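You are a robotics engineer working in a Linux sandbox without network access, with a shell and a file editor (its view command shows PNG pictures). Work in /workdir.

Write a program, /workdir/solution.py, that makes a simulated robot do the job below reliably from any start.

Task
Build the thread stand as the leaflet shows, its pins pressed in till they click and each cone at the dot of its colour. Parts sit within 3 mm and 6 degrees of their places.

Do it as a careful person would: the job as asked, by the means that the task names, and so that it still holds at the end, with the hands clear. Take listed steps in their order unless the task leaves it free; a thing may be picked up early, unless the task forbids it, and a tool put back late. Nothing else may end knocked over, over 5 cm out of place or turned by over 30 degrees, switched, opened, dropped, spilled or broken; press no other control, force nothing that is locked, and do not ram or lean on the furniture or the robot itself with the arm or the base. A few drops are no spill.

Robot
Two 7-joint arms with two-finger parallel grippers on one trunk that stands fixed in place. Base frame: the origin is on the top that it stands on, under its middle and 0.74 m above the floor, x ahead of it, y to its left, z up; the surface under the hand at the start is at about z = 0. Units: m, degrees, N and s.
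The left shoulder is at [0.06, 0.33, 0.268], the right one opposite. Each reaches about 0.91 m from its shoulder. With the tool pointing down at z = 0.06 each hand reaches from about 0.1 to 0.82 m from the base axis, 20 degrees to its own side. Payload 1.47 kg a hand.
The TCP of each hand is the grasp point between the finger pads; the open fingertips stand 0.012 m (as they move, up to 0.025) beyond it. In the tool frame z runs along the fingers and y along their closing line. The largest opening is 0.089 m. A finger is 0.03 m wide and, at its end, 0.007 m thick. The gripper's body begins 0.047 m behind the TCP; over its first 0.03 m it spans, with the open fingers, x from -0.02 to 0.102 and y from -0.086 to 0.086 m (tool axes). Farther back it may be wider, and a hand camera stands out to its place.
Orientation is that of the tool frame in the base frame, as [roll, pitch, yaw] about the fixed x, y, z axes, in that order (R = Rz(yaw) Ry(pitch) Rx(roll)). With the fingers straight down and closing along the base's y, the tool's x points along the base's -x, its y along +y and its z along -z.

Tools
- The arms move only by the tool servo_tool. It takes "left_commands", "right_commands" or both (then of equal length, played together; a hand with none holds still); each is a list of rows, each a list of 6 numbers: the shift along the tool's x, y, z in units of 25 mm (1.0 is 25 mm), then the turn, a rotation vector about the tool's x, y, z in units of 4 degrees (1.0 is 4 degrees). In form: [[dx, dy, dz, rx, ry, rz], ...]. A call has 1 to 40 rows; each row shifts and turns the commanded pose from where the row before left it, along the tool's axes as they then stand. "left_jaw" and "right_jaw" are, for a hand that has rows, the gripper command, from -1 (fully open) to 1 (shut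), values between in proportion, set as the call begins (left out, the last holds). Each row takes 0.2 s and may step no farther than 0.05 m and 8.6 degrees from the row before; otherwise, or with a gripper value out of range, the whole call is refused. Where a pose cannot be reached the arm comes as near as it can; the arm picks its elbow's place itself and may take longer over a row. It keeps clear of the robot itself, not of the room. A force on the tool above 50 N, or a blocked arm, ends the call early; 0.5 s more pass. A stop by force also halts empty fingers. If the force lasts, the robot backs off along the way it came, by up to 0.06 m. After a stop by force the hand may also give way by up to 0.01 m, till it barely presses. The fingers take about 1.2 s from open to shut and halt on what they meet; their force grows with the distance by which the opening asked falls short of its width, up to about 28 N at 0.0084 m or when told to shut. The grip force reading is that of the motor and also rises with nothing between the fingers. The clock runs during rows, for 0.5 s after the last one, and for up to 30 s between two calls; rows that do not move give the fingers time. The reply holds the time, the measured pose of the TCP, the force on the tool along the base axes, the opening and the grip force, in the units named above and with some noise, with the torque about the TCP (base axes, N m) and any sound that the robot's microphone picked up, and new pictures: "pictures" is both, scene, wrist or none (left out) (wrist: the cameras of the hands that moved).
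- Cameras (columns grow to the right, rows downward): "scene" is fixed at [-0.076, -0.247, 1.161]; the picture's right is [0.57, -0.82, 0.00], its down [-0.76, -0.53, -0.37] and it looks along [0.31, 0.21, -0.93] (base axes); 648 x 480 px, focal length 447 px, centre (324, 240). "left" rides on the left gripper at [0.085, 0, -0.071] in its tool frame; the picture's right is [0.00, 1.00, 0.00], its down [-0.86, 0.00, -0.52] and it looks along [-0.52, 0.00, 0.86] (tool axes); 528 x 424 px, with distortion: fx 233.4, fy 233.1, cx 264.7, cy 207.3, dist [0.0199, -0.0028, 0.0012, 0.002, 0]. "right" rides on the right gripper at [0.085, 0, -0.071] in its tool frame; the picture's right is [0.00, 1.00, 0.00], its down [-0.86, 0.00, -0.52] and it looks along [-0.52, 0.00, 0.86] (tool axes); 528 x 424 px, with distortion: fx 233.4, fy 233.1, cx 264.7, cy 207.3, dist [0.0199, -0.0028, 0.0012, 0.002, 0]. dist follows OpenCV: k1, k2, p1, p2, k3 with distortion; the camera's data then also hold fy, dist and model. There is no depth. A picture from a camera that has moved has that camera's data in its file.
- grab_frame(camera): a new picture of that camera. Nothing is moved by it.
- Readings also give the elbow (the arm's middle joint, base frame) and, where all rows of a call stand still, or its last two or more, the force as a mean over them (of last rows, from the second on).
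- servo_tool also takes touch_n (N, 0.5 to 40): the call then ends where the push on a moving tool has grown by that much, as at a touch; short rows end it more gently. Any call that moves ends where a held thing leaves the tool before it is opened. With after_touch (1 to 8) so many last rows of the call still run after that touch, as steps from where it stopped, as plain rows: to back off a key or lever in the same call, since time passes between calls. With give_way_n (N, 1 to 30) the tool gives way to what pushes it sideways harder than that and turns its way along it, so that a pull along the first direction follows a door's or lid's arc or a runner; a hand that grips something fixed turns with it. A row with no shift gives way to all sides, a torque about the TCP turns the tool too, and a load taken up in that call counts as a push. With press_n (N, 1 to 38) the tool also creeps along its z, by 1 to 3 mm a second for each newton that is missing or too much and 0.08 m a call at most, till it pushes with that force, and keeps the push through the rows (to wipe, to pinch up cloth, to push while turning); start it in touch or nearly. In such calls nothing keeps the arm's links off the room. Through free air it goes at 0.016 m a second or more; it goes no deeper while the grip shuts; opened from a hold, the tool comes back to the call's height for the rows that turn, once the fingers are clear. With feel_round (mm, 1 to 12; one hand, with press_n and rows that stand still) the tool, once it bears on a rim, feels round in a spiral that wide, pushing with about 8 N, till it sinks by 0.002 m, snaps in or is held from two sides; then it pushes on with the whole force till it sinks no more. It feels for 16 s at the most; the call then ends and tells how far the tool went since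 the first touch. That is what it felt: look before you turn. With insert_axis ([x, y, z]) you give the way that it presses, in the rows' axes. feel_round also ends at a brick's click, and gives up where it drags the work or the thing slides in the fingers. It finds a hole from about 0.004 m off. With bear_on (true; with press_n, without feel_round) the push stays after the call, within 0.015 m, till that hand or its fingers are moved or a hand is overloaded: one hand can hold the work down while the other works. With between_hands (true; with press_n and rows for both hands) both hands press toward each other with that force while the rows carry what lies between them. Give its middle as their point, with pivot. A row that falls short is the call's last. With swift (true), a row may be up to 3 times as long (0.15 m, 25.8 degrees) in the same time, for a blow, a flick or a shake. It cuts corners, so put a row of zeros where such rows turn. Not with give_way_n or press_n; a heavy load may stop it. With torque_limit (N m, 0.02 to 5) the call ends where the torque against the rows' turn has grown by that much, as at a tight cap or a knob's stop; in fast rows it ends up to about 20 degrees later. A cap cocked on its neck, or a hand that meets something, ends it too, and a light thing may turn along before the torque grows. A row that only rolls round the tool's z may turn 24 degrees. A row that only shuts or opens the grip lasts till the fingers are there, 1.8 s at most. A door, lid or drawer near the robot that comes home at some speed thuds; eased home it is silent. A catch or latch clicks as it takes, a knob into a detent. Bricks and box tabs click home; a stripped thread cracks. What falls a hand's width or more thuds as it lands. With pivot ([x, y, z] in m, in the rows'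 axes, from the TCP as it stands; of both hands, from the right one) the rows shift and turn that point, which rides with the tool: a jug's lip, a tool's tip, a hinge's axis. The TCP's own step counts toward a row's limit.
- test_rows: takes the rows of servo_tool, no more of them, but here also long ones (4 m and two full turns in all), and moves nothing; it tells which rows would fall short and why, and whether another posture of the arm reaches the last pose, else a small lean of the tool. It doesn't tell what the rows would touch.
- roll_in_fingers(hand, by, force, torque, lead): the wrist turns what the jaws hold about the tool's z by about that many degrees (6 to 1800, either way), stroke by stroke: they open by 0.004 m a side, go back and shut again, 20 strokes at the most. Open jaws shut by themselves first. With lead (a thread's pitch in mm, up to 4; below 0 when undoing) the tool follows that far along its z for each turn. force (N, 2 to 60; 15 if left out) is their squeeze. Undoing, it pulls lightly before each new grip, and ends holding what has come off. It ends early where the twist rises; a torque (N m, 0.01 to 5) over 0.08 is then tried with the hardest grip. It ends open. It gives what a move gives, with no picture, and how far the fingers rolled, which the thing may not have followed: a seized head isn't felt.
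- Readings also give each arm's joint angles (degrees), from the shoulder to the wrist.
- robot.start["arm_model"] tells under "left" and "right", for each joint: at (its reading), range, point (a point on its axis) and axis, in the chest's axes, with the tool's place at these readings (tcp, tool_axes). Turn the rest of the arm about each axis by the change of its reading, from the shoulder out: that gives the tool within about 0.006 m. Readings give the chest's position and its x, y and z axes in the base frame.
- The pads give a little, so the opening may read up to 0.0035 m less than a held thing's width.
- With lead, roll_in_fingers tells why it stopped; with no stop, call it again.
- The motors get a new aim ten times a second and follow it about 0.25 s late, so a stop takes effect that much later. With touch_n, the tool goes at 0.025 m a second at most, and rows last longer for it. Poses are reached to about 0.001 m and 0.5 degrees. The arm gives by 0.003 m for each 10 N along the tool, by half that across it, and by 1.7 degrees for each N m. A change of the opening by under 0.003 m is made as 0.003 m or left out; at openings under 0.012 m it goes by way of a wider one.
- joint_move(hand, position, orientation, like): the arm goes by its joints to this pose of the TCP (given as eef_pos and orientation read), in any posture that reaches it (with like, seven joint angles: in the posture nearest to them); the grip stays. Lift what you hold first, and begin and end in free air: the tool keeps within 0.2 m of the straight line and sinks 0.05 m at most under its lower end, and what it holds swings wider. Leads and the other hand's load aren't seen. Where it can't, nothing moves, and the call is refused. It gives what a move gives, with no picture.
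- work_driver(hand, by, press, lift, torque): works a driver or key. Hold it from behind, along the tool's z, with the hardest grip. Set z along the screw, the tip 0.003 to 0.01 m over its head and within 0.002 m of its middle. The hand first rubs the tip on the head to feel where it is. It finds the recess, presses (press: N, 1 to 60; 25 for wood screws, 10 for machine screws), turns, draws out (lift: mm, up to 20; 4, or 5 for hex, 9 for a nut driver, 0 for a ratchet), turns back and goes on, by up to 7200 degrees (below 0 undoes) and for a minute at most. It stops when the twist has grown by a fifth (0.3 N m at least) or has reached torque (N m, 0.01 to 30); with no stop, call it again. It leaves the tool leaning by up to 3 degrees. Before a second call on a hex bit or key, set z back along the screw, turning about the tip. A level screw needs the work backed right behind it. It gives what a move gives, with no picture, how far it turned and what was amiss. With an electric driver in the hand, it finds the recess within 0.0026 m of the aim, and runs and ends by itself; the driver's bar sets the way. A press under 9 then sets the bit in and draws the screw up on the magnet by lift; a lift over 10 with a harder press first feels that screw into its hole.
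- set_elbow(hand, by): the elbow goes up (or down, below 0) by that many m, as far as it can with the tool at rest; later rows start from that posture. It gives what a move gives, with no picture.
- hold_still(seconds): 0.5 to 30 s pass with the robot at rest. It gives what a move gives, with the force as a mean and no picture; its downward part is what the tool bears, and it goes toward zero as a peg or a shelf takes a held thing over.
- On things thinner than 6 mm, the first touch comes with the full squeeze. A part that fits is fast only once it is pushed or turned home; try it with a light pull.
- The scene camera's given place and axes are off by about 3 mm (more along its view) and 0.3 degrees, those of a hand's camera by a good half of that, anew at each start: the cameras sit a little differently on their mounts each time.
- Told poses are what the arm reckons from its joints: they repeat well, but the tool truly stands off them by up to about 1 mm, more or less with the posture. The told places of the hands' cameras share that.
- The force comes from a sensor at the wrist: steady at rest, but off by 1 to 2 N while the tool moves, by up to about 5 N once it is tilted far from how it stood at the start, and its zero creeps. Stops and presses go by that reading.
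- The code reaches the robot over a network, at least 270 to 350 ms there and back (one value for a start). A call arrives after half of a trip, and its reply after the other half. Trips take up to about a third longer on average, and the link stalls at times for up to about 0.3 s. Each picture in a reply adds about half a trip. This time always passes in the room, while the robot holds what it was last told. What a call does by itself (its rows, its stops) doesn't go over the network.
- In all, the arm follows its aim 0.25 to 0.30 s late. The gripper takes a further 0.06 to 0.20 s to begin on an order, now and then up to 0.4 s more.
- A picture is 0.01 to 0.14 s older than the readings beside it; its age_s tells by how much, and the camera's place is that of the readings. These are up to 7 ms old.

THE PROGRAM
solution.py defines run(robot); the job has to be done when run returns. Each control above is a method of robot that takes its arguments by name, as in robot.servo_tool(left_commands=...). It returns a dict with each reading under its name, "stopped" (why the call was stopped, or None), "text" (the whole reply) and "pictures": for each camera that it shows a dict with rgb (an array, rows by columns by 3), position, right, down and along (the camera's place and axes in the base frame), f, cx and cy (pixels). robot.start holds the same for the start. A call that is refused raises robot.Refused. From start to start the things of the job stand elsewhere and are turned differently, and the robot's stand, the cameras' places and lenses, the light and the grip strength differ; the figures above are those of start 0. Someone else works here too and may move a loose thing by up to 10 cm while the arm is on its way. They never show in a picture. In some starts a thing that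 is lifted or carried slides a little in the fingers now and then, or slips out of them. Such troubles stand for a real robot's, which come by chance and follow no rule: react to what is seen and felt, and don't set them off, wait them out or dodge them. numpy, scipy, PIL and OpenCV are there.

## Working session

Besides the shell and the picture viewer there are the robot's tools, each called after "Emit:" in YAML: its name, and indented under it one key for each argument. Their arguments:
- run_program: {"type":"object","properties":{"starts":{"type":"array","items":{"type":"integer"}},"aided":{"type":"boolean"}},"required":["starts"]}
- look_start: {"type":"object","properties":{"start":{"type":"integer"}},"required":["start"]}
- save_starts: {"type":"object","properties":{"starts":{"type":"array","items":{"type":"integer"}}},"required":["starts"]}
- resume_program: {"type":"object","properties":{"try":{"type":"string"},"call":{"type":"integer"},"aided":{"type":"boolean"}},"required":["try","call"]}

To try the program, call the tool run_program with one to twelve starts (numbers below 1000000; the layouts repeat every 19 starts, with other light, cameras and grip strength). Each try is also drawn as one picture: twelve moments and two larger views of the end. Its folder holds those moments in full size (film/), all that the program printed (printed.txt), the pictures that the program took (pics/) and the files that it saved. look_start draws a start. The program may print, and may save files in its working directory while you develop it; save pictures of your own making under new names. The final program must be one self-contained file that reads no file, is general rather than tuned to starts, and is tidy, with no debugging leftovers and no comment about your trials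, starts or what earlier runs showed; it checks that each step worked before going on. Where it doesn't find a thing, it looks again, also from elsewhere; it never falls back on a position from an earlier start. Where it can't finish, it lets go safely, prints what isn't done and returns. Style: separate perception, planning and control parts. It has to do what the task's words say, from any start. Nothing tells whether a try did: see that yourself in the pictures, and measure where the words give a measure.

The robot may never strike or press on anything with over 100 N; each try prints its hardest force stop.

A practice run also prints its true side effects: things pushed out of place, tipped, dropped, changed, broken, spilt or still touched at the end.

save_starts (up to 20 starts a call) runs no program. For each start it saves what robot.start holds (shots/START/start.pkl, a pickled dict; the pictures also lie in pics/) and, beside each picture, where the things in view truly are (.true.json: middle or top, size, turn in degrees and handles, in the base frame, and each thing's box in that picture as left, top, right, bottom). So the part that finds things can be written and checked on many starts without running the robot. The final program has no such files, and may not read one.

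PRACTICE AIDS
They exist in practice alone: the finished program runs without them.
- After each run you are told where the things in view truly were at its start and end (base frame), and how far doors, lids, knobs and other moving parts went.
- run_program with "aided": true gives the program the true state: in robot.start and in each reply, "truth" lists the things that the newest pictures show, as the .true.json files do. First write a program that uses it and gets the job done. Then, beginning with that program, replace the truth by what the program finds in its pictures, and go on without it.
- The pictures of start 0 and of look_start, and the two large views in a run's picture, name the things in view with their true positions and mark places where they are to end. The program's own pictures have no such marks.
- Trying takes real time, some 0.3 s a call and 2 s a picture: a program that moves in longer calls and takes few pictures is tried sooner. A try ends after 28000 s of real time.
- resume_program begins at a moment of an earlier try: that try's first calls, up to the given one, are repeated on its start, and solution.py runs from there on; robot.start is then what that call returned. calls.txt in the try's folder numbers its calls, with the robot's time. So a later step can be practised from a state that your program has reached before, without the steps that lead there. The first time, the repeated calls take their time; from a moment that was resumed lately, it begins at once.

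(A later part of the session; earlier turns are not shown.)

View /workdir/view/a.png

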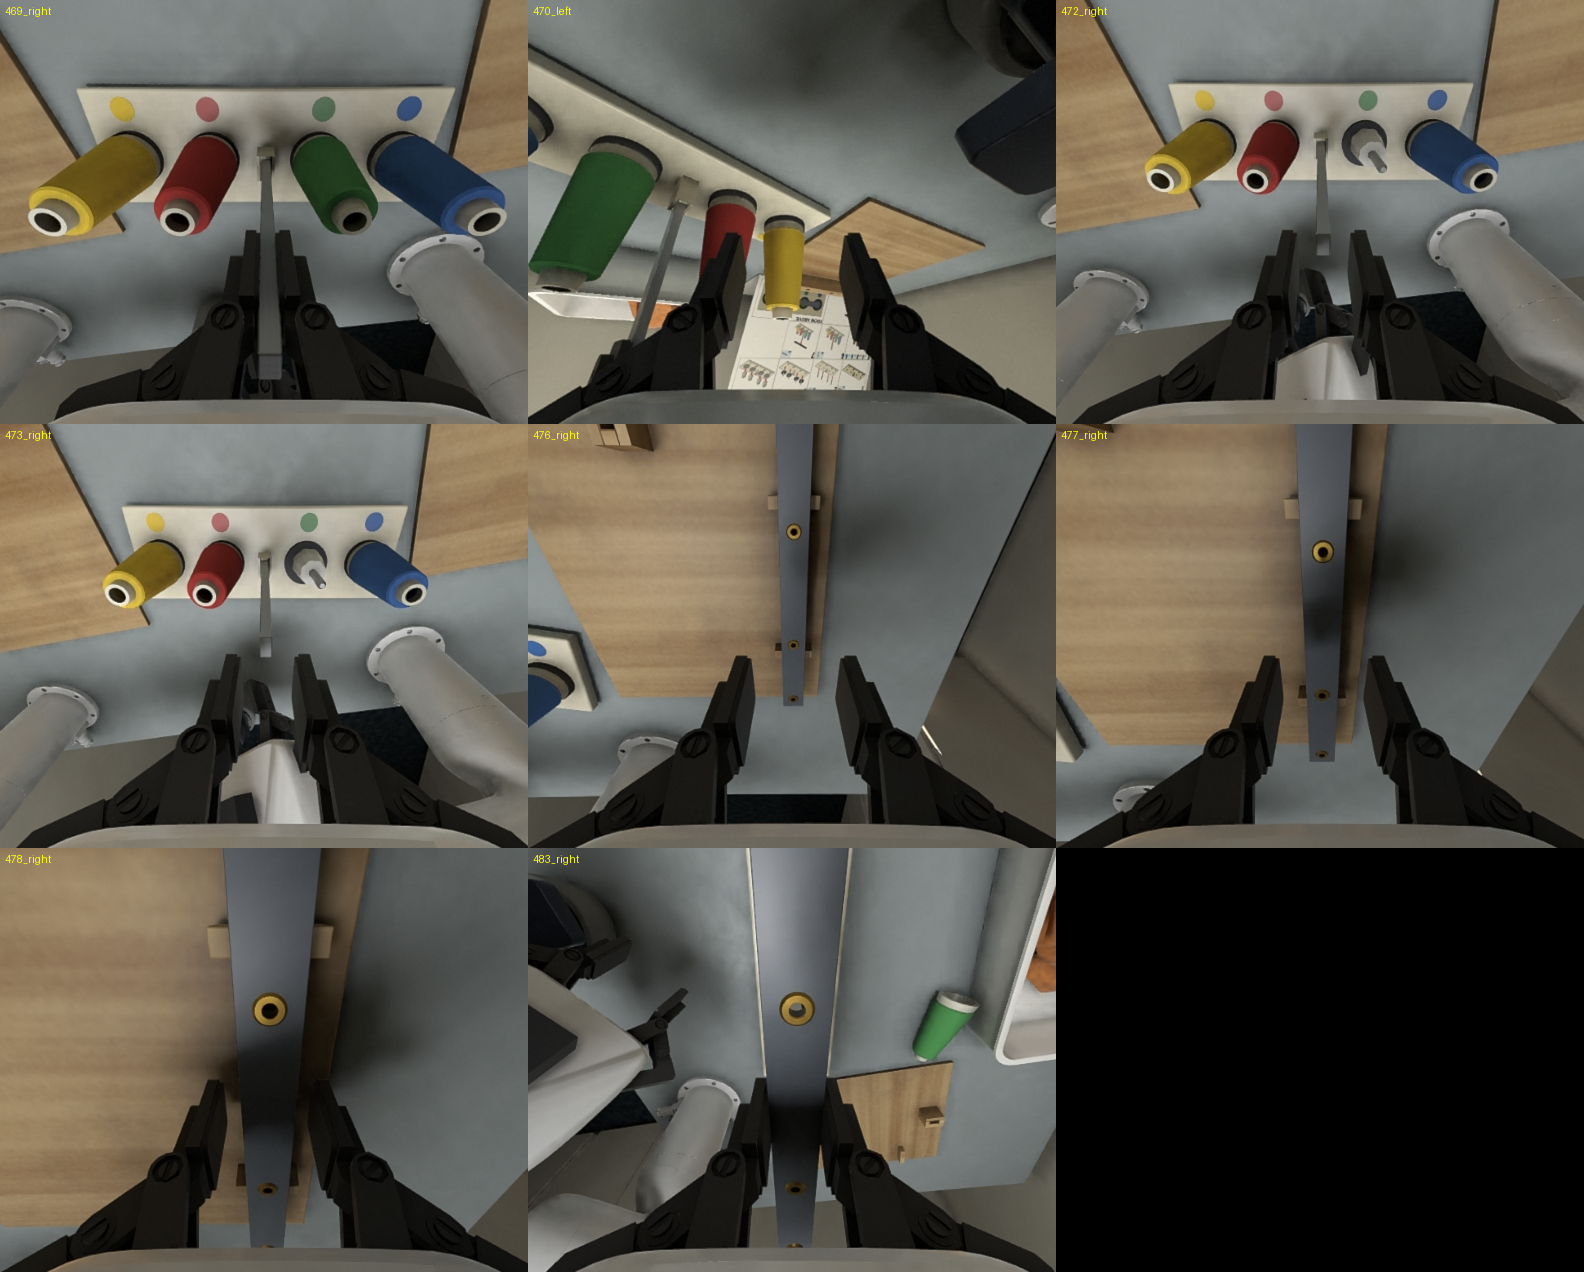

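```bash
cd /workdir; cat dev/p3d_scene.py dev/p6_survey.py
```

```text
# =====================================================================================
# Perception: what stands where
# =====================================================================================

SURE, DOUBTFUL = 0.55, 0.35  # support above which a thing is taken as found, and below which as gone


def levelled(pose, z=0.0):
    return Pose((*pose.p[:2], z), rot_z(pose.yaw))


def overlap(thing, solids):
    """How deep the core of a thing lies in any of the solids."""
    core = thing.pose @ thing.kind.hull[:, :3]
    return max((-(solid.distance(core) - 0.5 * thing.kind.hull[:, 3]).min() for solid in solids), default=-1.0)


class Scene:
    """The base, the two boards, the loose parts and the parts built so far (these in the base's frame)."""

    def __init__(self):
        self.fixtures = {}
        self.furniture = []
        self.loose = []
        self.built = []
        self.dot_hues = []

    @property
    def base(self):
        return self.fixtures[BASE].pose

    def in_place(self, thing):
        return thing.placed(self.base) if thing in self.built else thing

    def at_station(self, x):
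        return [thing for thing in self.built if abs(thing.pose.p[0] - x) < 0.02]

    def is_built(self, kind, x):
        return any(thing.kind is kind for thing in self.at_station(x))

    def solids(self, *left_out):
        """The solids of all loose and built parts."""
        return [solid for thing in self.loose + self.built if thing not in left_out
                for solid in self.in_place(thing).solids]

    def covers(self, *left_out):
        """The solids of the parts whose places are sure."""
        return self.solids(*left_out, *[thing for thing in self.loose if thing.support < DOUBTFUL])

    def screens(self, *left_out):
        """What may hide a part: the other parts, the furniture, and what stands up from the base and the boards."""
        raised = [solid for thing in self.fixtures.values() for solid in thing.solids[1:]]
        return self.covers(*left_out) + self.furniture + raised

    def supports(self):
        return [TABLE] + [solid for thing in self.fixtures.values() for solid in thing.solids]

    def level_at(self, point, margin=0.0):
        """Height of the table, board, pin rack or base plate under a point."""
        plates = [solid for kind, thing in self.fixtures.items() for solid in thing.solids[:1 + (kind is PIN_BOARD)]]
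        foot = vec(*point[:2], 0.004)[None]
        return max([2 * plate.half[2] for plate in plates if plate.distance(foot) <= margin], default=0.0)

    def levels_under(self, thing):
        return sorted({self.level_at(point, 0.004) for point in thing.pose @ thing.kind.hull[:, :3]})

    def is_on_table(self, points, border=0.0):
        """Which points lie over the table, that far inside its near and right edges."""
        right = self.fixtures[PIN_BOARD].pose.p[1] - TABLE_WIDTH_FROM_PIN_BOARD
        return (points[..., 0] > 0.02 + border) & (points[..., 1] > right + border)

    def room_at(self, points, level=BOARD_TOP):
        """How far points are from anything that stands up from a level."""
        solids = self.solids() + self.furniture + COLUMNS + HEAD_POST + self.supports()
        tall = [solid for solid in solids if solid.pose.p[2] + np.abs(solid.pose.R[2]) @ solid.half > level + 0.003]
        return np.min([solid.distance(points) for solid in tall], 0)

    def open_spots(self, kind, near, count=6):
        """Level places, nearest to a point first, with room for a part and for a hand around it."""
        grid = np.array([(x, y, 0.03) for x in np.arange(0.18, 0.5, 0.03) for y in np.arange(-0.6, 0.6, 0.03)])
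        grid = grid[self.is_on_table(grid, 0.14)]
        boards = [self.fixtures[board].solids[0] for board in (PIN_BOARD, CONE_BOARD)]
        edge = np.min([np.abs(replace(board, half=board.half + EZ).distance(grid)) for board in boards], 0)
        costs = (np.linalg.norm((grid - near)[:, :2], axis=1) + 50 * np.maximum(kind.half_length - edge, 0)
                 + 10 * np.maximum(kind.half_length + 0.07 - self.room_at(grid), 0))
        spots = []
        for spot in grid[np.argsort(costs)]:
            if len(spots) < count and all(norm((spot - other)[:2]) > 0.08 for other in spots):
                spots.append(vec(*spot[:2], self.level_at(spot)))
        return spots

    def ways_out(self, pad, count=4):
        """The shifts, best first, that slide a pad along its level to a place with more room."""
        level, rated = self.level_at(pad.middle), []
        for side, length in itertools.product(np.radians(range(0, 360, 20)), (0.02, 0.04, 0.07)):
            way = length * rot_z(side) @ EX
            room = self.room_at(np.linspace(pad.middle, pad.middle + way, 5), level)
            levels = {self.level_at(pad.middle + way + shift[:3]) for shift in shifts(0.009)}
            if levels == {level} and room.min() > min(room[0], pad.kind.half_length) - 0.002:
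                rated.append((0.1 * length - min(room[-1], 0.08), way))
        return [way for _, way in sorted(rated, key=lambda pair: pair[0])[:count]]

    @contextlib.contextmanager
    def without(self, things):
        """The scene as it would be with some loose parts taken away."""
        loose, self.loose = self.loose, [thing for thing in self.loose if thing not in things]
        try:
            yield
        finally:
            self.loose = loose

    def missing(self, kind):
        """How many parts of a kind are neither built in nor known to lie somewhere."""
        return NEEDED[kind] - sum(t.kind is kind for t in self.built) - len(self.at_hand(kind))

    def at_hand(self, kind, hue=None):
        return [t for t in self.loose if t.kind is kind and t.support >= DOUBTFUL and hue in (None, t.hue)]

    # ---- base and boards

    def spot_fixture(self, views, kind, low, high):
        """Searches a patch of the table for the base or a board."""
        found = [refit([view], thing, 2 * kind.cell, 0.004, self.covers())
                 for view in views for thing in candidates([view], kind, "standing", low, high, 6)]
        found = [thing for thing in found if thing.seen >= 0.6 * len(kind.outline)]
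        found = [thing for thing in found if thing.support >= (0.8 if kind is BASE else 0.62)]
        if found:
            self.move_fixture(kind, max(found, key=weight_of).pose)
        return bool(found)

    def furnish(self):
        """Places the walls, the leaflet and the tub, which stand around the pin board."""
        self.furniture = [solid.moved(Pose(self.fixtures[PIN_BOARD].pose.p)) for solid in AROUND_PIN_BOARD]

    def move_fixture(self, kind, pose):
        """Notes a new place of the base or a board; what stands in a board's slots goes along."""
        pose, before = levelled(pose), self.fixtures.get(kind)
        for part, (board, slots) in SLOTS.items():
            if board is kind and before is None:
                self.loose += [Thing(part, pose @ slot, IN_SLOT, 1.0) for slot in slots]
            elif board is kind:
                for thing in self.loose:
                    if thing.kind is part and thing.rest == IN_SLOT:
                        thing.pose = pose @ min(slots, key=lambda slot: norm(before.pose @ slot.p - thing.pose.p))
        self.fixtures[kind] = Thing(kind, pose)

    def adjust_board(self, views, kind):
        """Fits a board to close views, from its known place and from those near it that the views suggest."""
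        board = self.fixtures[kind]
        guesses = [board] + candidates(views, kind, "standing", board.pose.p[:2] - 0.08, board.pose.p[:2] + 0.08, 4)
        best = max((refit(views, guess, 0.006, 0.001, self.covers()) for guess in guesses), key=weight_of)
        if best.support >= SURE:
            self.move_fixture(kind, best.pose)

    def sight_base(self, views, screens=()):
        """The base as these views show it from its known place."""
        return refit(views, self.fixtures[BASE], 0.002, 0.001, self.covers() + list(screens),
                     BASE.outline + BOSS_HOLES)

    def anchor(self, view, base, screens=()):
        """Shifts a view's camera so that it sees the base at a given pose; tells whether the base was clear in it."""
        seen = self.sight_base([view], screens)
        view.pose = base @ seen.pose.inv() @ view.pose
        return seen.seen >= 40 and seen.support >= SURE

    def read_dots(self, views):
        """Notes the hues of the dots, and returns the camera's tint, which the pale plate gives away."""
        tint = np.median(colours_of(views, PLATE_FACE, self.base), 0) / PLATE_COLOUR
        hues = [hue_of(colours_of(views, dot, self.base) / tint, 0.1) for dot in DOTS]
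        if None not in hues:
            self.dot_hues = hues
        return tint

    # ---- built parts

    def sight_top(self, views, rod, screens):
        """How far the top of a built pin or mast, which has some play, stands aside of its foot."""
        upright, height = rod.placed(self.base), rod.kind.height
        seen = refit_widely(views, upright, upright.pose, vec(0.0003, 0.0003, 0.0005, 0.03, 0.03, 0),
                            tilts(0.005 / height), self.covers(rod) + screens)
        is_clear = seen.support >= SURE and seen.seen >= 30
        return is_clear * height * seen.pose.axis * vec(1, 1, 0)

    def sight_built(self, views, thing):
        """A part that has just been let go, as the views show it: in its seat, or stuck above it."""
        placed = thing.placed(self.base)
        base = self.sight_base(views, placed.solids)
        base = base.pose if base.support >= DOUBTFUL else self.base
        placed, starts = thing.placed(base), [vec(0, 0, rise, 0, 0, 0) for rise in (0, 0.006, 0.012)]
        seen = refit_widely(views, placed, Pose(placed.middle), vec(0.002, 0.002, 0.003, 0.03, 0.03, 0.02), starts,
                            self.covers(*self.at_station(thing.pose.p[0])))
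        return seen.placed(base.inv())

    # ---- loose parts

    def _dot_hue_of(self, views, cone):
        hue = hue_of(colours_of(views, THREAD, cone.pose), 0.3)
        if hue is not None:
            nearest = min(self.dot_hues, key=lambda dot: hue_gap(dot, hue))
            if hue_gap(nearest, hue) < 30:
                return nearest
        return None

    def note_dropped(self, thing):
        """A part that has left a hand may stand right below, until it has been seen somewhere."""
        lowest = (thing.pose @ np.outer([0, thing.kind.height], EZ))[:, 2].min()
        self.loose.append(Thing(thing.kind, thing.pose.raised(self.level_at(thing.middle) - lowest), DROPPED))

    def forget_unsure(self, kind):
        self.loose = [thing for thing in self.loose if thing.kind is not kind or thing.support >= DOUBTFUL]

    def sight_loose(self, views, thing, shift, screens):
        """A loose part as the views show it near its known place."""
        if thing.rest in thing.kind.rests:
            return self._borne(refit(views, thing, shift, 0.001, screens, tilt=0.02))
        if thing.rest == IN_BASE:
            play = vec(0.001, 0.001, 0.003, 0.06, 0.06, 0)
            return refit_widely(views, thing, Pose(thing.pose.p + 0.008 * EZ), play, tilts(0.1), screens)
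        return refit_widely(views, thing, frame_of(thing), play_of(thing, 0.001, 0.0005, 0.005), shifts(0.005), screens)

    def _borne(self, thing):
        """A resting part, raised as far as it seems to be sunk in what bears it."""
        flat = laid_flat(thing, self.level_at(thing.middle))
        return replace(thing, pose=thing.pose.raised(max(flat.middle[2] - thing.middle[2], 0)))

    def _settled(self, views, thing, screens):
        """A resting part lies flat, unless it clearly leans on an edge or on another part."""
        levels = self.levels_under(thing)
        if len(levels) > 1 or levels == [PLATE_TOP]:
            play = play_of(thing, 0.002, 0.004, 0.1)
            thing = refit_widely(views, thing, frame_of(thing), play, tilts(0.13, 0.005), screens)
        flat = refit(views, laid_flat(thing, self.level_at(thing.middle)), 0.001, screens=screens)
        return self._borne(likeliest(flat, [thing], 0.08))

    def _upright_rods(self, kind):
        """A pin or mast in each place where one may stand: in a hole, or the mast about where it was dropped."""
        board, slots = SLOTS[kind]
        rods = [Thing(kind, self.fixtures[board].pose @ slot, IN_SLOT) for slot in slots]
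        if kind is PIN:
            return rods + [Thing(kind, self.base @ Pose((x, 0, z)), IN_BASE)
                           for x in STATIONS if not self.at_station(x) for z in (0.021, 0.026)]
        dropped = [levelled(thing.pose, thing.pose.p[2]) for thing in self.loose
                   if thing.kind is kind and thing.rest == DROPPED and thing.pose.axis[2] > 0.9]
        return rods + [Thing(kind, pose.shifted(start[:3]), DROPPED) for pose in dropped for start in shifts(0.012)]

    def spot(self, views, kind, centre, radius):
        """Searches the table around a point for parts of a kind, but for lying rods; keeps the best of all known."""
        if kind in SLOTS:
            guesses = [thing for thing in self._upright_rods(kind) if norm((thing.middle - centre)[:2]) < radius]
        else:
            guesses = [replace(thing, pose=thing.pose.raised(self.level_at(thing.middle))) for rest in kind.rests
                       for level in ((0, RACK_TOP) if kind is PAD else (0,))
                       for thing in candidates(views, kind, rest, centre[:2] - radius, centre[:2] + radius, 8, level)]
        screens = self.screens(*[thing for thing in self.loose if thing.kind is kind])
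        found = []
        for guess in guesses:
            thing = self.sight_loose(views, guess, 2 * kind.cell, screens)
            if thing.rest in kind.rests:
                thing = self._settled(views, thing, screens)
            if kind is CONE:
                thing.hue = self._dot_hue_of(views, thing)
            if thing.support >= SURE and thing.seen >= 0.25 * len(kind.outline) and (
                    kind is not CONE or thing.hue is not None):
                found.append(thing)
        self._keep_best(kind, found)

    def hints(self, view, kind, centre, radius):
        """What one view shows around a point that may be a lying rod of a kind, the likeliest first."""
        screens = self.screens()
        walls = self.furniture + HEAD_POST + COLUMNS
        hints = []
        for rod in sorted((lying_pins if kind is PIN else lying_masts)(view, centre, radius), key=lambda t: -t.support):
            core = rod.pose @ kind.hull[:, :3]
            if (rod.support >= DOUBTFUL and np.abs(rod.middle - centre)[:2].max() < radius
                    and self.is_on_table(rod.middle) and not any(rod.is_like(hint) for hint in hints)
                    and np.median(np.min([wall.distance(core) for wall in walls], 0)) > 0.002
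                    and hidden_by(screens, view.pose.p, core).mean() < 0.6):
                hints.append(rod)
        return hints

    def _rods_behind(self, sightings):
        """Where a rod may lie by several (view, rod) sightings: where two cross, or where one meets a level."""
        for view, rod in sightings:
            for level in (0, BOARD_TOP, PLATE_TOP):
                lowered = slid_to_level(view, rod, level)
                if level <= self.level_at(lowered.middle) + 0.001:
                    yield lowered
        yield from filter(None, map(crossed, itertools.combinations(sightings, 2)))

    def confirm(self, views, hint):
        """Notes a lying rod if close views from several sides agree on one about a hint; tells whether they do."""
        kind, screens = hint.kind, self.screens() + self.fixtures[BASE].solids[:1]
        sightings = [(view, rod) for view in views for rod in self.hints(view, kind, hint.middle, 0.04)[:2]]
        rods = [refit(views, rod, 0.003, 0.003, screens, tilt=0.05) for rod in self._rods_behind(sightings)]
        fits = [self._borne(refit(views, way, 0.002, 0.002, screens, tilt=0.03))
                for rod in sorted(rods, key=weight_of)[-3:] for way in ways_to_lie(self._borne(rod))]
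        fits = [less_run_on(views, fit, screens) for fit in fits if overlap(fit, self.supports()) < 0.001]
        if not fits:
            return False
        best = self._settled(views, max(fits, key=weight_of), screens)
        if less_run_on(views, best, screens).support < 0.5 or not shows_both_sides(views, best, screens):
            return False
        self._keep_best(kind, [best])
        return best in self.loose

    def _keep_best(self, kind, found):
        built = [self.in_place(thing) for thing in self.built if thing.kind is kind]
        others = [thing for thing in self.loose if thing.kind is not kind]
        taken = self.furniture + HEAD_POST + COLUMNS + self.solids(*self.loose)
        kept = []
        for thing in sorted(found + [t for t in self.loose if t.kind is kind], key=lambda t: -t.support):
            rivals = kept + [t for t in others if t.support > thing.support]
            if (len(kept) + len(built) < NEEDED[kind] and not any(map(thing.is_like, built))
                    and overlap(thing, taken + [solid for t in rivals for solid in t.solids]) < 0
                    and (thing.hue is None or thing.hue not in [t.hue for t in kept + built])):
                kept.append(thing)
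        self.loose = others + kept

    def check(self, view, but):
        """The loose parts, but for one, that the view should show and does not."""
        gone = []
        for thing in self.loose:
            if (thing is not but and thing.kind not in SLOTS and thing.support >= DOUBTFUL
                    and norm(thing.middle - view.pose.p) < 0.35 and view.shows(thing.middle[None], border=25)):
                seen = refit([view], thing, 0.003, 0.001, self.screens(thing))
                if seen.seen >= 0.3 * len(thing.kind.outline) and seen.support < 0.25:
                    gone.append(thing)
        return gone


# =====================================================================================
# The job: looking around
# =====================================================================================

SEARCH_PATCHES = {PIN_BOARD: ((0.22, 0.05), (0.48, 0.58)), CONE_BOARD: ((0.22, -0.62), (0.48, -0.1)),
                  BASE: ((0.12, -0.32), (0.48, 0.28))}
SCANS = {PIN_BOARD: ((PAD, HOLDER), ((-0.03, 0), (0.05, 0.15), (0.05, -0.05))),
         CONE_BOARD: ((CONE, GUIDE), ((-0.11, -0.1), (-0.11, 0.12), (0.04, 0)))}


class NotFound(Stuck):
    """The whole table has been searched in vain."""


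class Survey:
    """Finds out where things are, at the start and whenever one is not where it was."""

    def __init__(self, crew):
        self.crew, self.scene = crew, crew.scene
        self.lost = []
        self.missed, self.false_leads = [], []

    def take_stock(self):
        crew, scene = self.crew, self.scene
        wall = (crew.arms[0].spheres() @ vec(0, 1, 0, 1)).max() + 0.012
        crew.unseen = [block((0.2, -1, 0), (1, 1, 0.22)), block((0.52, -1, 0), (1, 1, 0.29)),
                       block((-2, wall, -1), (2, 2, 2))]
        views = [crew.view(arm) for arm in crew.arms if arm.hand in arm.readings["pictures"]]
        for kind, (low, high) in SEARCH_PATCHES.items():
            self.find_fixture(kind, vec(*low), vec(*high), views)
            scene.furnish()
            crew.unseen = crew.unseen[:1]
        crew.unseen = [block((0.1, -1, 0), (1, 1, 0.12))]
        for arm in crew.arms:
            self.calibrate(arm)
        for board, (kinds, offsets) in SCANS.items():
            middle = scene.fixtures[board].pose.p
            views = crew.views_of(middle, offsets)
            if views:
                scene.adjust_board(views, board)
                scene.furnish()
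                for kind in kinds:
                    scene.spot(views, kind, middle - vec(0.07, 0, 0), 0.33)
        for board, (kinds, _) in SCANS.items():
            for kind in kinds:
                self.hunt(kind, scene.fixtures[board].pose.p, lambda: scene.missing(kind) <= 0)
        crew.unseen = []

    def find_fixture(self, kind, low, high, views):
        """Looks for the base or a board in the views so far, then from more places over its patch."""
        if self.scene.spot_fixture(views, kind, low, high):
            return
        middle = vec(*(low + high) / 2, 0)
        for offset in ((0, 0), (0, -0.12), (0, 0.12), (-0.08, 0), (0.06, -0.06), (0.06, 0.06)):
            for view in self.crew.views_of(middle, [offset], 0.45):
                views.append(view)
                if self.scene.spot_fixture([view], kind, low, high):
                    return
        raise Stuck(f"the {kind.name} is nowhere to be seen")

    def calibrate(self, arm):
        """Learns how the hand's camera sits on its mount by looking at the base from all sides."""
        scene = self.scene
        for _ in range(3):
            yaw, middle = np.degrees(scene.base.yaw), scene.base @ vec(0, -0.03, PLATE_TOP)
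            views = [self.crew.look_at(arm, middle, distance, [yaw + side + k for k in (-20, 0, 20)], (lean, 15))
                     for side, lean, distance in ((0, 28, 0.25), (90, 0, 0.27), (180, 28, 0.25), (270, 0, 0.27))]
            views = [view for view in views if view]
            mount, fit = fit_mount(views, DOT_EDGES + BOSS_HOLES, scene.base)
            if len(views) > 1 and fit.support >= 0.72:
                arm.mount = mount
                scene.move_fixture(BASE, fit.pose)
                tint = scene.read_dots(views)
                if scene.dot_hues:
                    arm.tint = tint
                    return
            self.find_anew(BASE)
        raise Stuck(f"the {arm.hand} camera does not make out the base's dots")

    def note_gone(self, thing):
        """A part is not where it was; if it stood in a slot, its board may have been moved."""
        thing.support = 0.0
        self.lost.append((thing.kind, thing.middle))
        if thing.rest == IN_SLOT:
            self.lost.append((SLOTS[thing.kind][0], thing.middle))

    def has_missed(self, thing):
        return any(thing.is_like(other) for other in self.missed)

    def note_missed(self, thing):
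        """A hand has not found a part; a lying rod that is missed twice in one place is a false lead."""
        if self.has_missed(thing):
            self.false_leads.append(thing)
        self.missed.append(thing)
        self.note_gone(thing)

    def note_dropped(self, thing):
        self.scene.note_dropped(thing)
        self.lost.append((thing.kind, thing.middle))

    def find(self, kind, hue, near):
        """The parts of a kind and hue, nearest to a point first. If none is known, the table is searched twice."""
        self.look_for_lost()
        for least in (SURE, DOUBTFUL):
            self.hunt(kind, near, lambda: self.scene.at_hand(kind, hue), least=least)
            if not self.scene.at_hand(kind, hue):
                self.false_leads = []
        things = self.scene.at_hand(kind, hue)
        if not things:
            raise NotFound(f"no {kind.name} is to be seen")
        return sorted(things, key=lambda thing: norm(thing.middle - near))

    def look_for_lost(self):
        while self.lost:
            kind, point = self.lost.pop()
            if kind in self.scene.fixtures:
                self.find_anew(kind)
            else:
                self.hunt(kind, point, lambda: self.scene.missing(kind) <= 0, 0.3)
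                self.scene.forget_unsure(kind)

    def find_anew(self, kind):
        middle = self.scene.fixtures[kind].pose.p
        self.find_fixture(kind, middle[:2] - 0.16, middle[:2] + 0.16, [])
        views = [] if kind is BASE else self.views_across(middle)
        if views:
            self.scene.adjust_board(views, kind)

    def views_across(self, point):
        """Two views of a point from opposite sides."""
        offset = (rot_z(self.crew.random.uniform(0, np.pi)) @ EX)[:2] * 0.07
        return self.crew.views_of(point, (offset, -offset), 0.3)

    def hunt(self, kind, point, found, reach=1.0, least=SURE):
        """Searches the table for parts of a kind, outwards from a point, until found() holds.

        Hints of a lying rod are followed up if they have the `least` support."""
        board, point = self.scene.fixtures[PIN_BOARD].pose.p, point * vec(1, 1, 0)
        grid = [board + vec(x, y, 0) for x in (-0.24, -0.06, 0.12) for y in np.arange(0.16, -1.0, -0.18)]
        spots = [spot for spot in grid if norm(spot - point) < reach]
        for spot in [point] + sorted(spots, key=lambda spot: norm(spot - point)):
            if found():
                return
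            views = self.views_across(spot)
            if views:
                self.scene.spot(views, kind, spot, 0.2)
            if kind in SLOTS and not found():
                hints = [hint for view in views for hint in self.scene.hints(view, kind, spot, 0.2)]
                for hint in sorted(hints, key=lambda hint: -hint.support):
                    if hint.support >= least and not found() and not any(map(hint.is_like, self.false_leads)):
                        self.examine(hint)

    def examine(self, hint):
        """Looks from several sides at what may be a lying rod, until it proves to be one or a false lead."""
        heading, views = np.degrees(frame_of(hint).yaw), []
        for side in (65, 245, 115, 295):
            view = self.crew.view_of(hint.middle, 0.26, heading + side + vec(-20, 0, 20), (5, 15))
            views += [view] if view else []
            if view and len(views) > 1 and self.scene.confirm(views, hint):
                return
        self.false_leads.append(hint)
```

```bash
cd /workdir; cat dev/p4b_grips.py; cat dev/rp.py; cat dev/trace.py
```

```text
# =====================================================================================
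# Planning: the building steps, grips and strokes
# =====================================================================================

CEILING = 0.145  # nothing but the mast and the guide on it reaches this height
STEEPEST = 62  # degrees between the tool and straight down
PLAYS = (0.018, 0.008)  # of open fingers: as a rule, and where there is little room
MEETING_POINTS = (vec(0.36, 0, 0.27), vec(0.3, 0.05, 0.36), vec(0.4, -0.05, 0.42))


@dataclass
class Step:
    """One part's place on the base: its foot's height when seated, and when it first meets what it goes on.

    A part with a `drop` is let go that far above its seat."""
    kind: Kind
    x: float
    seat: float
    mouth: float
    hue: float = None
    drop: float = 0.0

    @property
    def depth(self):
        return self.mouth - self.seat - self.drop

    @property
    def is_tight(self):
        return self.kind in (PIN, MAST, GUIDE)

    def pose(self, turn=0.0):
        return Pose((self.x, 0, self.seat), rot_z(turn))

    def __str__(self):
        return self.kind.name + (f" {STATIONS.index(self.x) + 1}" if self.x in STATIONS else "")


def building_steps(dot_hues):
    """The leaflet's order. A pad is let go where the palm stops it, and slides down the rest of its pin."""
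    return ([Step(PIN, x, 0.017, BOSS_TOP) for x in STATIONS]
            + [Step(PAD, x, 0.017, 0.114, drop=0.03) for x in STATIONS]
            + [Step(HOLDER, x, 0.029, 0.114) for x in STATIONS]
            + [Step(CONE, x, 0.025, 0.114, hue) for x, hue in zip(STATIONS, dot_hues)]
            + [Step(MAST, 0, 0.017, SOCKET_TOP), Step(GUIDE, 0, 0.201, 0.217)])


@dataclass(eq=False)
class Hold:
    """A place where the finger pads may take a part, in the part's frame; a final one serves to build it in."""
    point: tuple
    width: float
    across: np.ndarray = None
    cost: float = 0.0
    is_final: bool = True


HOLDS = {
    PIN: [Hold((0, 0, 0.052), 0.009), Hold((0, 0, 0.075), 0.009, cost=1)]
         + [Hold((0, 0, z), 0.009, is_final=False) for z in (0.016, 0.032)],
    PAD: [Hold((0, 0, 0.004), 0.054)],
    HOLDER: [Hold((0, 0, 0.029), 0.033), Hold((0, 0, 0.02), 0.034, cost=1)],
    CONE: [Hold((0, 0, 0.082), 0.042), Hold((0, 0, 0.066), 0.046, cost=1), Hold((0, 0, 0.035), 0.052, is_final=False)],
    MAST: [Hold((0, 0, 0.158), 0.008, EX), Hold((0, 0, 0.158), 0.016, EY, 1)]
          + [Hold((0, 0, z), width, across, cost, False)
             for z, cost in ((0.1, 0), (0.05, 1)) for width, across in ((0.008, EX), (0.016, EY))],
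    GUIDE: [Hold((0, 0, 0.024), 0.025, EY)]
           + [Hold((side * x, 0, 0.022), width, across, cost, False) for side in (-1, 1)
              for x, cost in ((0.045, 0), (0.09, 2)) for width, across in ((0.025, EY), (0.008, EZ))]}


@dataclass
class Grip:
    """The tool's pose in a part's frame; `play` is how much wider than the part the fingers come to it."""
    hold: Hold
    pose: Pose
    play: float

    @property
    def opening(self):
        return self.hold.width + self.play

    @property
    def lean(self):
        """Degrees between the tool and straight down while the part is built in."""
        return angle_between(self.pose.axis, -EZ)

    @property
    def is_final(self):
        return self.hold.is_final and self.lean < 55

    @property
    def spheres(self):
        return moved_spheres(self.pose, hand_spheres(self.opening))


def grips_on(thing, level=-1.0, play=PLAYS[0]):
    """The grips that come at a thing from above and keep the fingertips off the level that it rests on."""
    up = thing.pose.R[2]
    for hold in HOLDS[thing.kind]:
        if hold.across is not None:
            closings = [hold.across, -hold.across]
        elif abs(up[2]) > 0.7:
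            closings = list(rot_z(np.radians(np.arange(0, 360, 20))) @ thing.pose.R[0] * vec(1, 1, 0))
        else:
            closings = [np.cross(up, EZ), np.cross(EZ, up)]
        for closing in map(unit, closings):
            straight = -EZ if abs(closing[2]) < 0.5 else EY
            for angle in np.radians(np.arange(-180, 180, 15)):
                approach = rot_of(angle * closing) @ straight
                if angle_between(approach, -up) <= STEEPEST and abs(closing @ up) < 0.4:
                    pose = _tool_on(hold, np.column_stack([np.cross(closing, approach), closing, approach]),
                                    up, (thing.pose @ vec(*hold.point))[2] - level)
                    if pose:
                        yield Grip(hold, pose, play)


def _tool_on(hold, axes, up, height):
    """Puts the hold in the middle of the pads, or as much nearer to their lowest corner as the level asks."""
    tip, (slant, roll, down) = fingertip(hold.width), up @ axes
    height -= max(abs(roll) - 0.03, 0) * (hold.width / 2 + 0.016)
    for aside in (0.0, 0.008):
        beyond = max(0.012, tip + (0.0015 + (0.015 - aside) * abs(slant) - height) / -down)
        if beyond < tip - 0.0015:
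            return Pose(hold.point - axes @ vec(-np.sign(slant) * aside, 0, beyond), axes)
    return None


@functools.lru_cache(maxsize=None)
def final_grips(kind, hold):
    """The grips that serve to build a part in and lie well away from a hold."""
    return [grip for grip in grips_on(Thing(kind, Pose()))
            if grip.is_final and norm(vec(*grip.hold.point) - hold.point) > 0.03]


def takeovers(kind, grip):
    """The final grips, best first, with which the other hand can take a part that is held so."""
    held = grip.spheres
    finals = [other for other in final_grips(kind, grip.hold) if -0.77 < other.pose.axis @ grip.pose.axis < 0.94]
    for other in sorted(finals, key=takeover_cost(grip)):
        if gap_between(other.spheres, held) > 0.009:
            yield other


def takeover_cost(grip):
    return lambda other: (other.hold.cost + other.lean / 12
                          + max(angle_between(other.pose.axis, grip.pose.axis) - 100, 0) / 8)


def rests_within_reach(kind, grip):
    """(rank, pose) of each way to put a part down from a grip with the tool not too flat.

    The last resort for a rod is to lean it far over on its foot."""
    closing = grip.pose.R[:, 1]
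    rolls = np.arctan2(closing[0], closing[1]) * kind.is_round + vec(0, np.pi)
    ways = [(rank, rest @ Pose(R=rot_z(roll))) for rank, rest in enumerate(kind.rests.values()) for roll in rolls]
    for turn in (rot_of(angle * closing) for angle in (-1.0, 1.0) if kind in SLOTS):
        ways.append((2, Pose(vec(*turn[:2, 2] * -0.55 * kind.height, 0.006), turn)))
    for rank, pose in ways:
        tool = pose @ grip.pose
        if angle_between(tool.axis, -EZ) <= STEEPEST and abs(tool.R[2, 1]) < 0.3:
            yield rank, pose


def grip_cost(thing, grip):
    """What a grip costs, with the hand-over or the putting down that it calls for."""
    cost = grip.hold.cost + angle_between(thing.pose.R @ grip.pose.axis, -EZ) / 20
    if grip.is_final:
        return cost + grip.lean / 15
    other = next(takeovers(thing.kind, grip), None)
    if other:
        return cost + 4 + takeover_cost(grip)(other)
    return cost + 10 + 5 * min((rank for rank, _ in rests_within_reach(thing.kind, grip)), default=3)


def pick_stroke(thing, grip, cost=0.0):
    """From high up along the tool's axis to the grip, then straight up."""
    at = thing.pose @ grip.pose
    way = max((CEILING + 0.025 - at.p[2]) / -at.axis[2], 0.085)
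    lowest = (thing.pose @ thing.kind.hull[:, :3])[:, 2].min() - 0.01
    return Stroke([at.shifted(-way * at.axis), at, at.raised(max(CEILING - lowest, 0.03))],
                  hand_spheres(grip.opening), cost, grip)


def picking_strokes(thing, levels, play, final):
    """The strokes that pick a part up in a grip that is final, or in one that is not."""
    ways = [thing, thing.end_for_end()] if thing.kind is MAST and thing.rest in MAST.rests else [thing]
    return [pick_stroke(way, grip, grip_cost(way, grip) + 2 * PLAYS.index(play)) for way in ways for level in levels
            for grip in grips_on(way, level, play) if grip.is_final == final]


def shoving_strokes(thing, level, room_at):
    """Strokes in which the shut fingers push a lying part by one end: lengthwise, then aslant towards more room."""
    half, frame, strokes = thing.kind.half_length, frame_of(thing), []
    for turn, length, veer in itertools.product((0, np.pi), (0.005, 0.06, 0.12), (-0.026, 0.026)):
        end = Pose((*frame.p[:2], level), frame.R @ rot_z(turn)) @ Pose((-half, 0, 0))
        path = [vec(-0.012, 0, 0), vec(length, 0, 0), vec(length + 0.037, veer, 0)]
        room = room_at(end @ np.linspace(path[-1], path[-1] + vec(2 * half, -veer, 0), 7) + 0.004 * EZ, level)
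        cost = 8 * length + 150 * max(0.028 - room[:2].min(), 0) + 5 * (room.min() < 0.001)
        for heading, depth, edge in ((90, 0.007, 0.0125), (270, 0.007, 0.0125), (0, 0.015, 0.005), (180, 0.015, 0.005)):
            for aside in (0, np.sign(veer) * edge):
                tools = [end @ Pose(point + vec(-depth, aside, fingertip(0) + 0.002), tool_down(heading))
                         for point in path]
                strokes.append(Stroke([tools[0].raised(CEILING), *tools, tools[-1].raised(CEILING)], hand_spheres(0),
                                      cost + (aside != 0)))
    return strokes


def dragging_strokes(pad, ways):
    """Strokes in which a corner of the shut fingers hooks a pad by its hole and draws it one of the ways."""
    strokes = []
    for (rank, way), heading, lean in itertools.product(enumerate(ways), range(0, 360, 30), (-30, 30, 45)):
        turn, corner = tool_down(heading, lean), vec(-0.015 * np.sign(lean), 0, fingertip(0))
        hook = Pose(pad.middle - 0.003 * EZ - turn @ corner, turn)
        strokes.append(Stroke([hook.raised(CEILING), hook, hook.shifted(way), hook.shifted(way + CEILING * EZ)],
                              hand_spheres(0), rank + (lean != 45)))
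    return strokes


def retreat_from(at):
    """Back along the tool's axis, then up."""
    clear = at.shifted(-0.06 * at.axis)
    return [clear, clear.raised(max(CEILING + 0.03 - clear.p[2], 0.02))]


def put_stroke(goal, grip, rise, cost=0.0):
    """From above down to where the held part stands at `goal`, and away."""
    at = goal @ grip.pose
    return Stroke([at.raised(rise), at, *retreat_from(at)], hand_spheres(grip.opening), cost, grip)


def building_strokes(base, step, grip):
    rise = max(CEILING, step.mouth + 0.04) - step.seat - step.drop
    turns = np.radians(np.arange(0, 360, 20 if step.kind.is_round else 180))
    return [put_stroke((base @ step.pose(turn)).raised(step.drop), grip, rise) for turn in turns]


def resting_strokes(spots, kind, grip):
    """Strokes that put a held part down on one of the spots, at best the way up in which it is built in."""
    return [put_stroke(Pose(spot + 0.003 * EZ, rot_z(turn)) @ pose, grip, CEILING - spot[2], 5 * rank + 0.5 * order)
            for rank, pose in rests_within_reach(kind, grip) for order, spot in enumerate(spots)
            for turn in np.radians(np.arange(0, 360, 30))]


def meeting_strokes(giver, kind, grip):
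    """Pairs of strokes, best first, in which the hands stand in a V and pass a part from one to the other."""
    across = -np.sign(SHOULDER[giver][1]) * EY
    for other in itertools.islice(takeovers(kind, grip), 12):
        down, over = unit(grip.pose.axis + other.pose.axis), unit(grip.pose.axis - other.pose.axis)
        in_part = Pose(grip.hold.point, np.column_stack([np.cross(over, down), over, down]))
        for point, turn in itertools.product(MEETING_POINTS, np.radians([0, -35, 35])):
            part = Pose(point, rot_z(turn) @ np.column_stack([np.cross(across, -EZ), across, -EZ])) @ in_part.inv()
            give, take = part @ grip.pose, part @ other.pose
            yield (Stroke([give, give, give.shifted(-0.08 * give.axis)], None, 0.0, grip),
                   Stroke([take.shifted(-0.11 * take.axis), take], hand_spheres(other.opening), 0.0, other))


def viewing_strokes(target, distance, headings, lean, tool, cost=0.0):
    """Tool poses from which the hand's camera looks at a point."""
    turns = [tool_down(heading, lean) for heading in headings]
    return [Stroke([Pose(target - turn @ (distance * CAMERA_LOOKS + CAMERA_AT), turn)], tool, cost) for turn in turns]


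def watching_strokes(target, eye, is_hidden, tool):
    """Tool poses whose camera sees a point from the side, across the line of sight from another `eye`."""
    turns = [(tool_down(heading, lean), lean) for heading in range(0, 360, 30) for lean in (-25, 5, 28, 55)]
    strokes = []
    for side, slope, distance in itertools.product(range(0, 360, 30), (30, 42, 55), (0.26, 0.34)):
        camera = target + distance * rot_z(np.radians(side)) @ rot_y(np.radians(-slope)) @ EX
        parallax = norm(np.cross(unit(camera - target), unit(eye - target)))
        if parallax > 0.5 and not is_hidden(camera):
            for turn, lean in turns:
                sight = turn.T @ unit(target - camera)
                off_centre = angle_between(sight, CAMERA_LOOKS)
                if off_centre < 33 and sight[0] > -0.55:
                    cost = 4 * (1 - parallax) + 8 * (distance - 0.26) + off_centre / 60 + abs(lean) / 80
                    strokes.append(Stroke([Pose(camera - turn @ CAMERA_AT, turn)], tool, cost))
    return strokes


def parking_strokes(hand, tool, busy):
    """Places above the things and around the own shoulder, at best far from a `busy` point."""
    spots = [SHOULDER[hand] + vec(0.36 * np.cos(a), 0.36 * np.sin(a), 0.12) for a in np.radians(range(-80, 81, 20))]
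    return [Stroke([Pose(spot, tool_down(heading))], tool, 10 * max(0.5 - norm((spot - busy)[:2]), 0))
            for spot in spots for heading in range(0, 360, 60)]
"""offline helpers: from rp import *"""
import sys,pickle,time,json,glob,os,re; sys.path.insert(0,'/workdir/dev')
import final
from final import *
from mont import mont,lab
np.set_printoptions(suppress=True,linewidth=170,precision=2)
class Run:
    class Refused(Exception): pass
    def __init__(s,name):
        s.dir=glob.glob(f'/workdir/runs/{name}*')[0] if not os.path.isdir(f'/workdir/runs/{name}') else f'/workdir/runs/{name}'
        s.log=pickle.load(open(s.dir+'/log.pkl','rb')); s.i=0; s.stop=10**9
        files=sorted(glob.glob(s.dir+'/pics/*.png'),key=lambda f:int(os.path.basename(f).split('_')[0])); s.files={}
        for cam in ('left','right','scene'):
            F=[f for f in files if f.endswith(cam+'.png')]
            N=[i for i,(n,k,r) in enumerate(s.log) if isinstance(r,dict) and cam in r['pictures']]
            s.files.update({(i,cam):f for i,f in zip(N,F)})
        s.start=s.reply(0); s.text=open(s.dir+('/trace.txt' if os.path.exists(s.dir+'/trace.txt') else '/printed.txt')).read()
        s.mounts={}
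        for n,p,r in re.findall(r'#(\d+) fit_mount \d views \[([^\]]*)\] \[([^\]]*)\]',s.text):
            s.mounts[list(s.log[int(n)][2]['pictures'])[0]]=Pose(np.array(p.split(),float)/1e3,rot_of(np.array(r.split(),float)/1e3))
    def reply(s,i):
        r=dict(s.log[i][2]); r['pictures']={c:dict(p,rgb=cv2.imread(s.files[i,c])[...,::-1]) for c,p in r['pictures'].items()}; return r
    def shots(s,a=0,b=10**9): return [i for (i,c) in sorted(s.files) if a<=i<=b and c!='scene']
    def crew(s,i):
        class R: start=s.reply(i)
        return Crew(R,Scene())
    def view(s,i,cam=None):
        c=s.crew(i); P=c.arms[0].readings['pictures']; cam=cam or list(P)[0]
        a=c.arms[cam=="right"]; a.mount=s.mounts.get(cam); return c.view(a)
    def truth(s,i):
        T=s.log[i][2].get('truth') or []
        return T.get('things',T) if isinstance(T,dict) else T
    def _next(s,n,k):
        s.i+=1
        if s.i>s.stop or s.i>=len(s.log): raise StopIteration
        assert s.log[s.i][0]==n,(s.i,n,s.log[s.i][0])
        if isinstance(s.log[s.i][2],str): raise s.Refused(s.log[s.i][2])
        return s.reply(s.i)
    def servo_tool(s,**k): return s._next('servo_tool',k)
    def joint_move(s,**k): return s._next('joint_move',k)
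    def builder(s,stop):
        """replay up to call `stop`; returns the Builder"""
        s.i=0; s.stop=stop; B=[]; init=Builder.__init__
        def i2(b,r): init(b,r); B.append(b)
        Builder.__init__=i2
        import io,contextlib
        try:
            with contextlib.redirect_stdout(io.StringIO()): run(s)
        except StopIteration: pass
        except RuntimeError: pass
        Builder.__init__=init
        return B[0]
def show(v,items=(),c=None,r=(100,90),sc=3,gam=0.75):
    c=v.project(items[0][1].p if c is None else c) if (items or c is not None) else vec(264,212)
    c=np.clip(c,r,np.array([v.width,v.height])-r).astype(int); o=c-r
    im=cv2.resize(v.rgb[o[1]:o[1]+2*r[1],o[0]:o[0]+2*r[0],::-1],None,fx=sc,fy=sc,interpolation=cv2.INTER_CUBIC)
    im=np.ascontiguousarray((255*(np.clip(im,0,255)/255)**gam).astype(np.uint8))
    for ol,pose,col in items:
        P,_,_,vis=ol.seen_from(pose.inv()@v.pose.p); W=pose@P; vis=vis&v.shows(W)
        for uv in v.project(W[vis]): cv2.circle(im,tuple((((uv-o+0.5)*sc-0.5)*8).round().astype(int).tolist()),8,col,-1,cv2.LINE_AA,3)
    return im
def full(R,i,sc=1): 
    p=list(R.reply(i)['pictures'].values())[0]['rgb'][...,::-1]
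    return lab(cv2.resize(p,None,fx=sc,fy=sc,interpolation=cv2.INTER_AREA),i)
np.set_printoptions(suppress=True,linewidth=160,precision=1)
def _wrap(owner,name,show):
    f=getattr(owner,name) if not isinstance(owner,dict) else owner[name]
    def g(*a,**k):
        r=f(*a,**k)
        try:
            m=show(r,*a,**k)
            if m: print('   .',_now(),name,m)
        except Exception as e: print('   . show',name,repr(e))
        return r
    if isinstance(owner,dict): owner[name]=g
    else: setattr(owner,name,g)
_R=[None]
_init=_Rec.__init__
def _i(s,r): _init(s,r); _R[0]=s
_Rec.__init__=_i
def _now(): return f'#{len(_R[0].log)-1}'
def _true(name,p,r=0.04):
    T=[e[2] for e in _R[0].log if isinstance(e[2],dict)][-1].get('truth') or []; T=T.get('things',T) if isinstance(T,dict) else T
    T=[t for t in T if t['name'].endswith(name) and norm(p-t['centre'])<r]
    return min(T,key=lambda t:norm(p-t['centre'])) if T else None
def _tt(t):
    T=_true(t.kind.name,t.middle); return f" TRUE{(T['centre']-t.middle)*1e3} t{T['tilt']}" if T else ''
def _t(t): return f'{t.kind.name}/{t.rest[:2]} {t.middle*1e3} s{t.support:.2f}/{t.seen}'
_wrap(globals(),'fit_mount',lambda r,v,*a: f'{len(v)} views {r[0].p*1e3} {rotvec_of(r[0].R)*1e3} s{r[1].support:.2f} base {r[1].pose.p*1e3}')
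_wrap(Scene,'spot',lambda r,s,v,kind,*a: '; '.join(_t(t) for t in s.loose if t.kind is kind))
_wrap(Scene,'spot_fixture',lambda r,s,v,kind,*a: f'{kind.name} {r and s.fixtures[kind].pose.p*1e3}')
_wrap(Scene,'sight_base',lambda r,s,*a: f'{(s.base.inv()@r.pose.p)*1e3} s{r.support:.2f}/{r.seen}')
_wrap(Scene,'sight_top',lambda r,s,*a: f'{r*1e3}')
_wrap(Scene,'sight_built',lambda r,s,v,t: f'{t.kind.name} {len(v)}v d{(r.middle-t.middle)*1e3} tilt {angle_between(r.pose.axis,EZ):.1f} s{r.support:.2f}/{r.seen}'+_tt(t.placed(s.base)))
_wrap(Arm,'feel_to',lambda r,a,t,f,*x,**k: f'{f}N left {r*1e3:.1f} z {a.pose.p[2]:.4f} F{a.readings[a.hand+"_force"]} w{a.opening}'+' click'*a.heard_click)
_wrap(Arm,'feel_round',lambda r,a,*x: ' | '.join(l[:70] for l in a.readings['text'].splitlines() if 'since' in l or l.startswith(('stopped','heard'))))
_wrap(Handler,'close_on',lambda r,b,a,t,g: f'{a.hand} w{a.opening} g{a.readings[a.hand+"_grip_force"]} lean {g.lean:.0f} hold {np.array(g.hold.point)*1e3} play {g.play}')
_wrap(Handler,'hand_over',lambda r,b,a: f'{a.hand} {r}')
_wrap(Handler,'put_down',lambda r,b,a: f'{b.survey.lost[-1][1]*1e3}')
_wrap(Crew,'post_watcher',lambda r,c,a,p,*x: f'{(r.pose@CAMERA_AT-p)*1e3 if r else None}')
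_wrap(Crew,'begin',lambda r,c,a,s,*x: f'{a.hand} cost {s.cost:.1f} q{np.degrees(a.q).round()}')
def _held(r,v,t,fr,*a):
    d=fr.inv()@r.pose@t.pose.inv()@fr
    return f'{t.kind.name} d{d.p*1e3} r{np.degrees(rotvec_of(d.R))} foot{(r.pose.p-t.pose.p)*1e3} s{r.support:.2f}/{r.seen}'+_tt(r)
_wrap(globals(),'refit_held',_held)
_refit=refit
def refit(views,thing,*a,**k):
    import sys
    r=_refit(views,thing,*a,**k); n=sys._getframe(1).f_code.co_name
    if n in ('take',): print('   .',_now(),n,_t(r),'d',(r.middle-thing.middle)*1e3)
    return r
_sl=Scene.sight_loose
def _sl2(s,v,t,*a):
    import sys
    r=_sl(s,v,t,*a)
    if sys._getframe(1).f_code.co_name=='sight': print('   .',_now(),'sight',_t(r),'d',(r.middle-t.middle)*1e3,f'up{r.pose.axis[2]:.2f}'+_tt(r))
    return r
Scene.sight_loose=_sl2
_wrap(Scene,'confirm',lambda r,s,v,h: len(v)>1 and f'{len(v)}v hint {_t(h)} -> '+(_t(s.loose[-1] if s.loose[-1].rest in h.kind.rests else max([t for t in s.loose if t.kind is h.kind and t.rest in h.kind.rests],key=lambda t:t.support)) if r else 'no'))
_wrap(Builder,'gauge',lambda r,b,a,s: f'hold {np.array(a.grip.hold.point)*1e3}')
_wrap(Handler,'shove',lambda r,b,t: _t(t))
_wrap(Scene,'adjust_board',lambda r,s,v,k: f'{k.name} {s.fixtures[k].pose.p*1e3}')
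_wrap(Builder,'has_fallen_into_place',lambda r,*a: r and 'yes')
```

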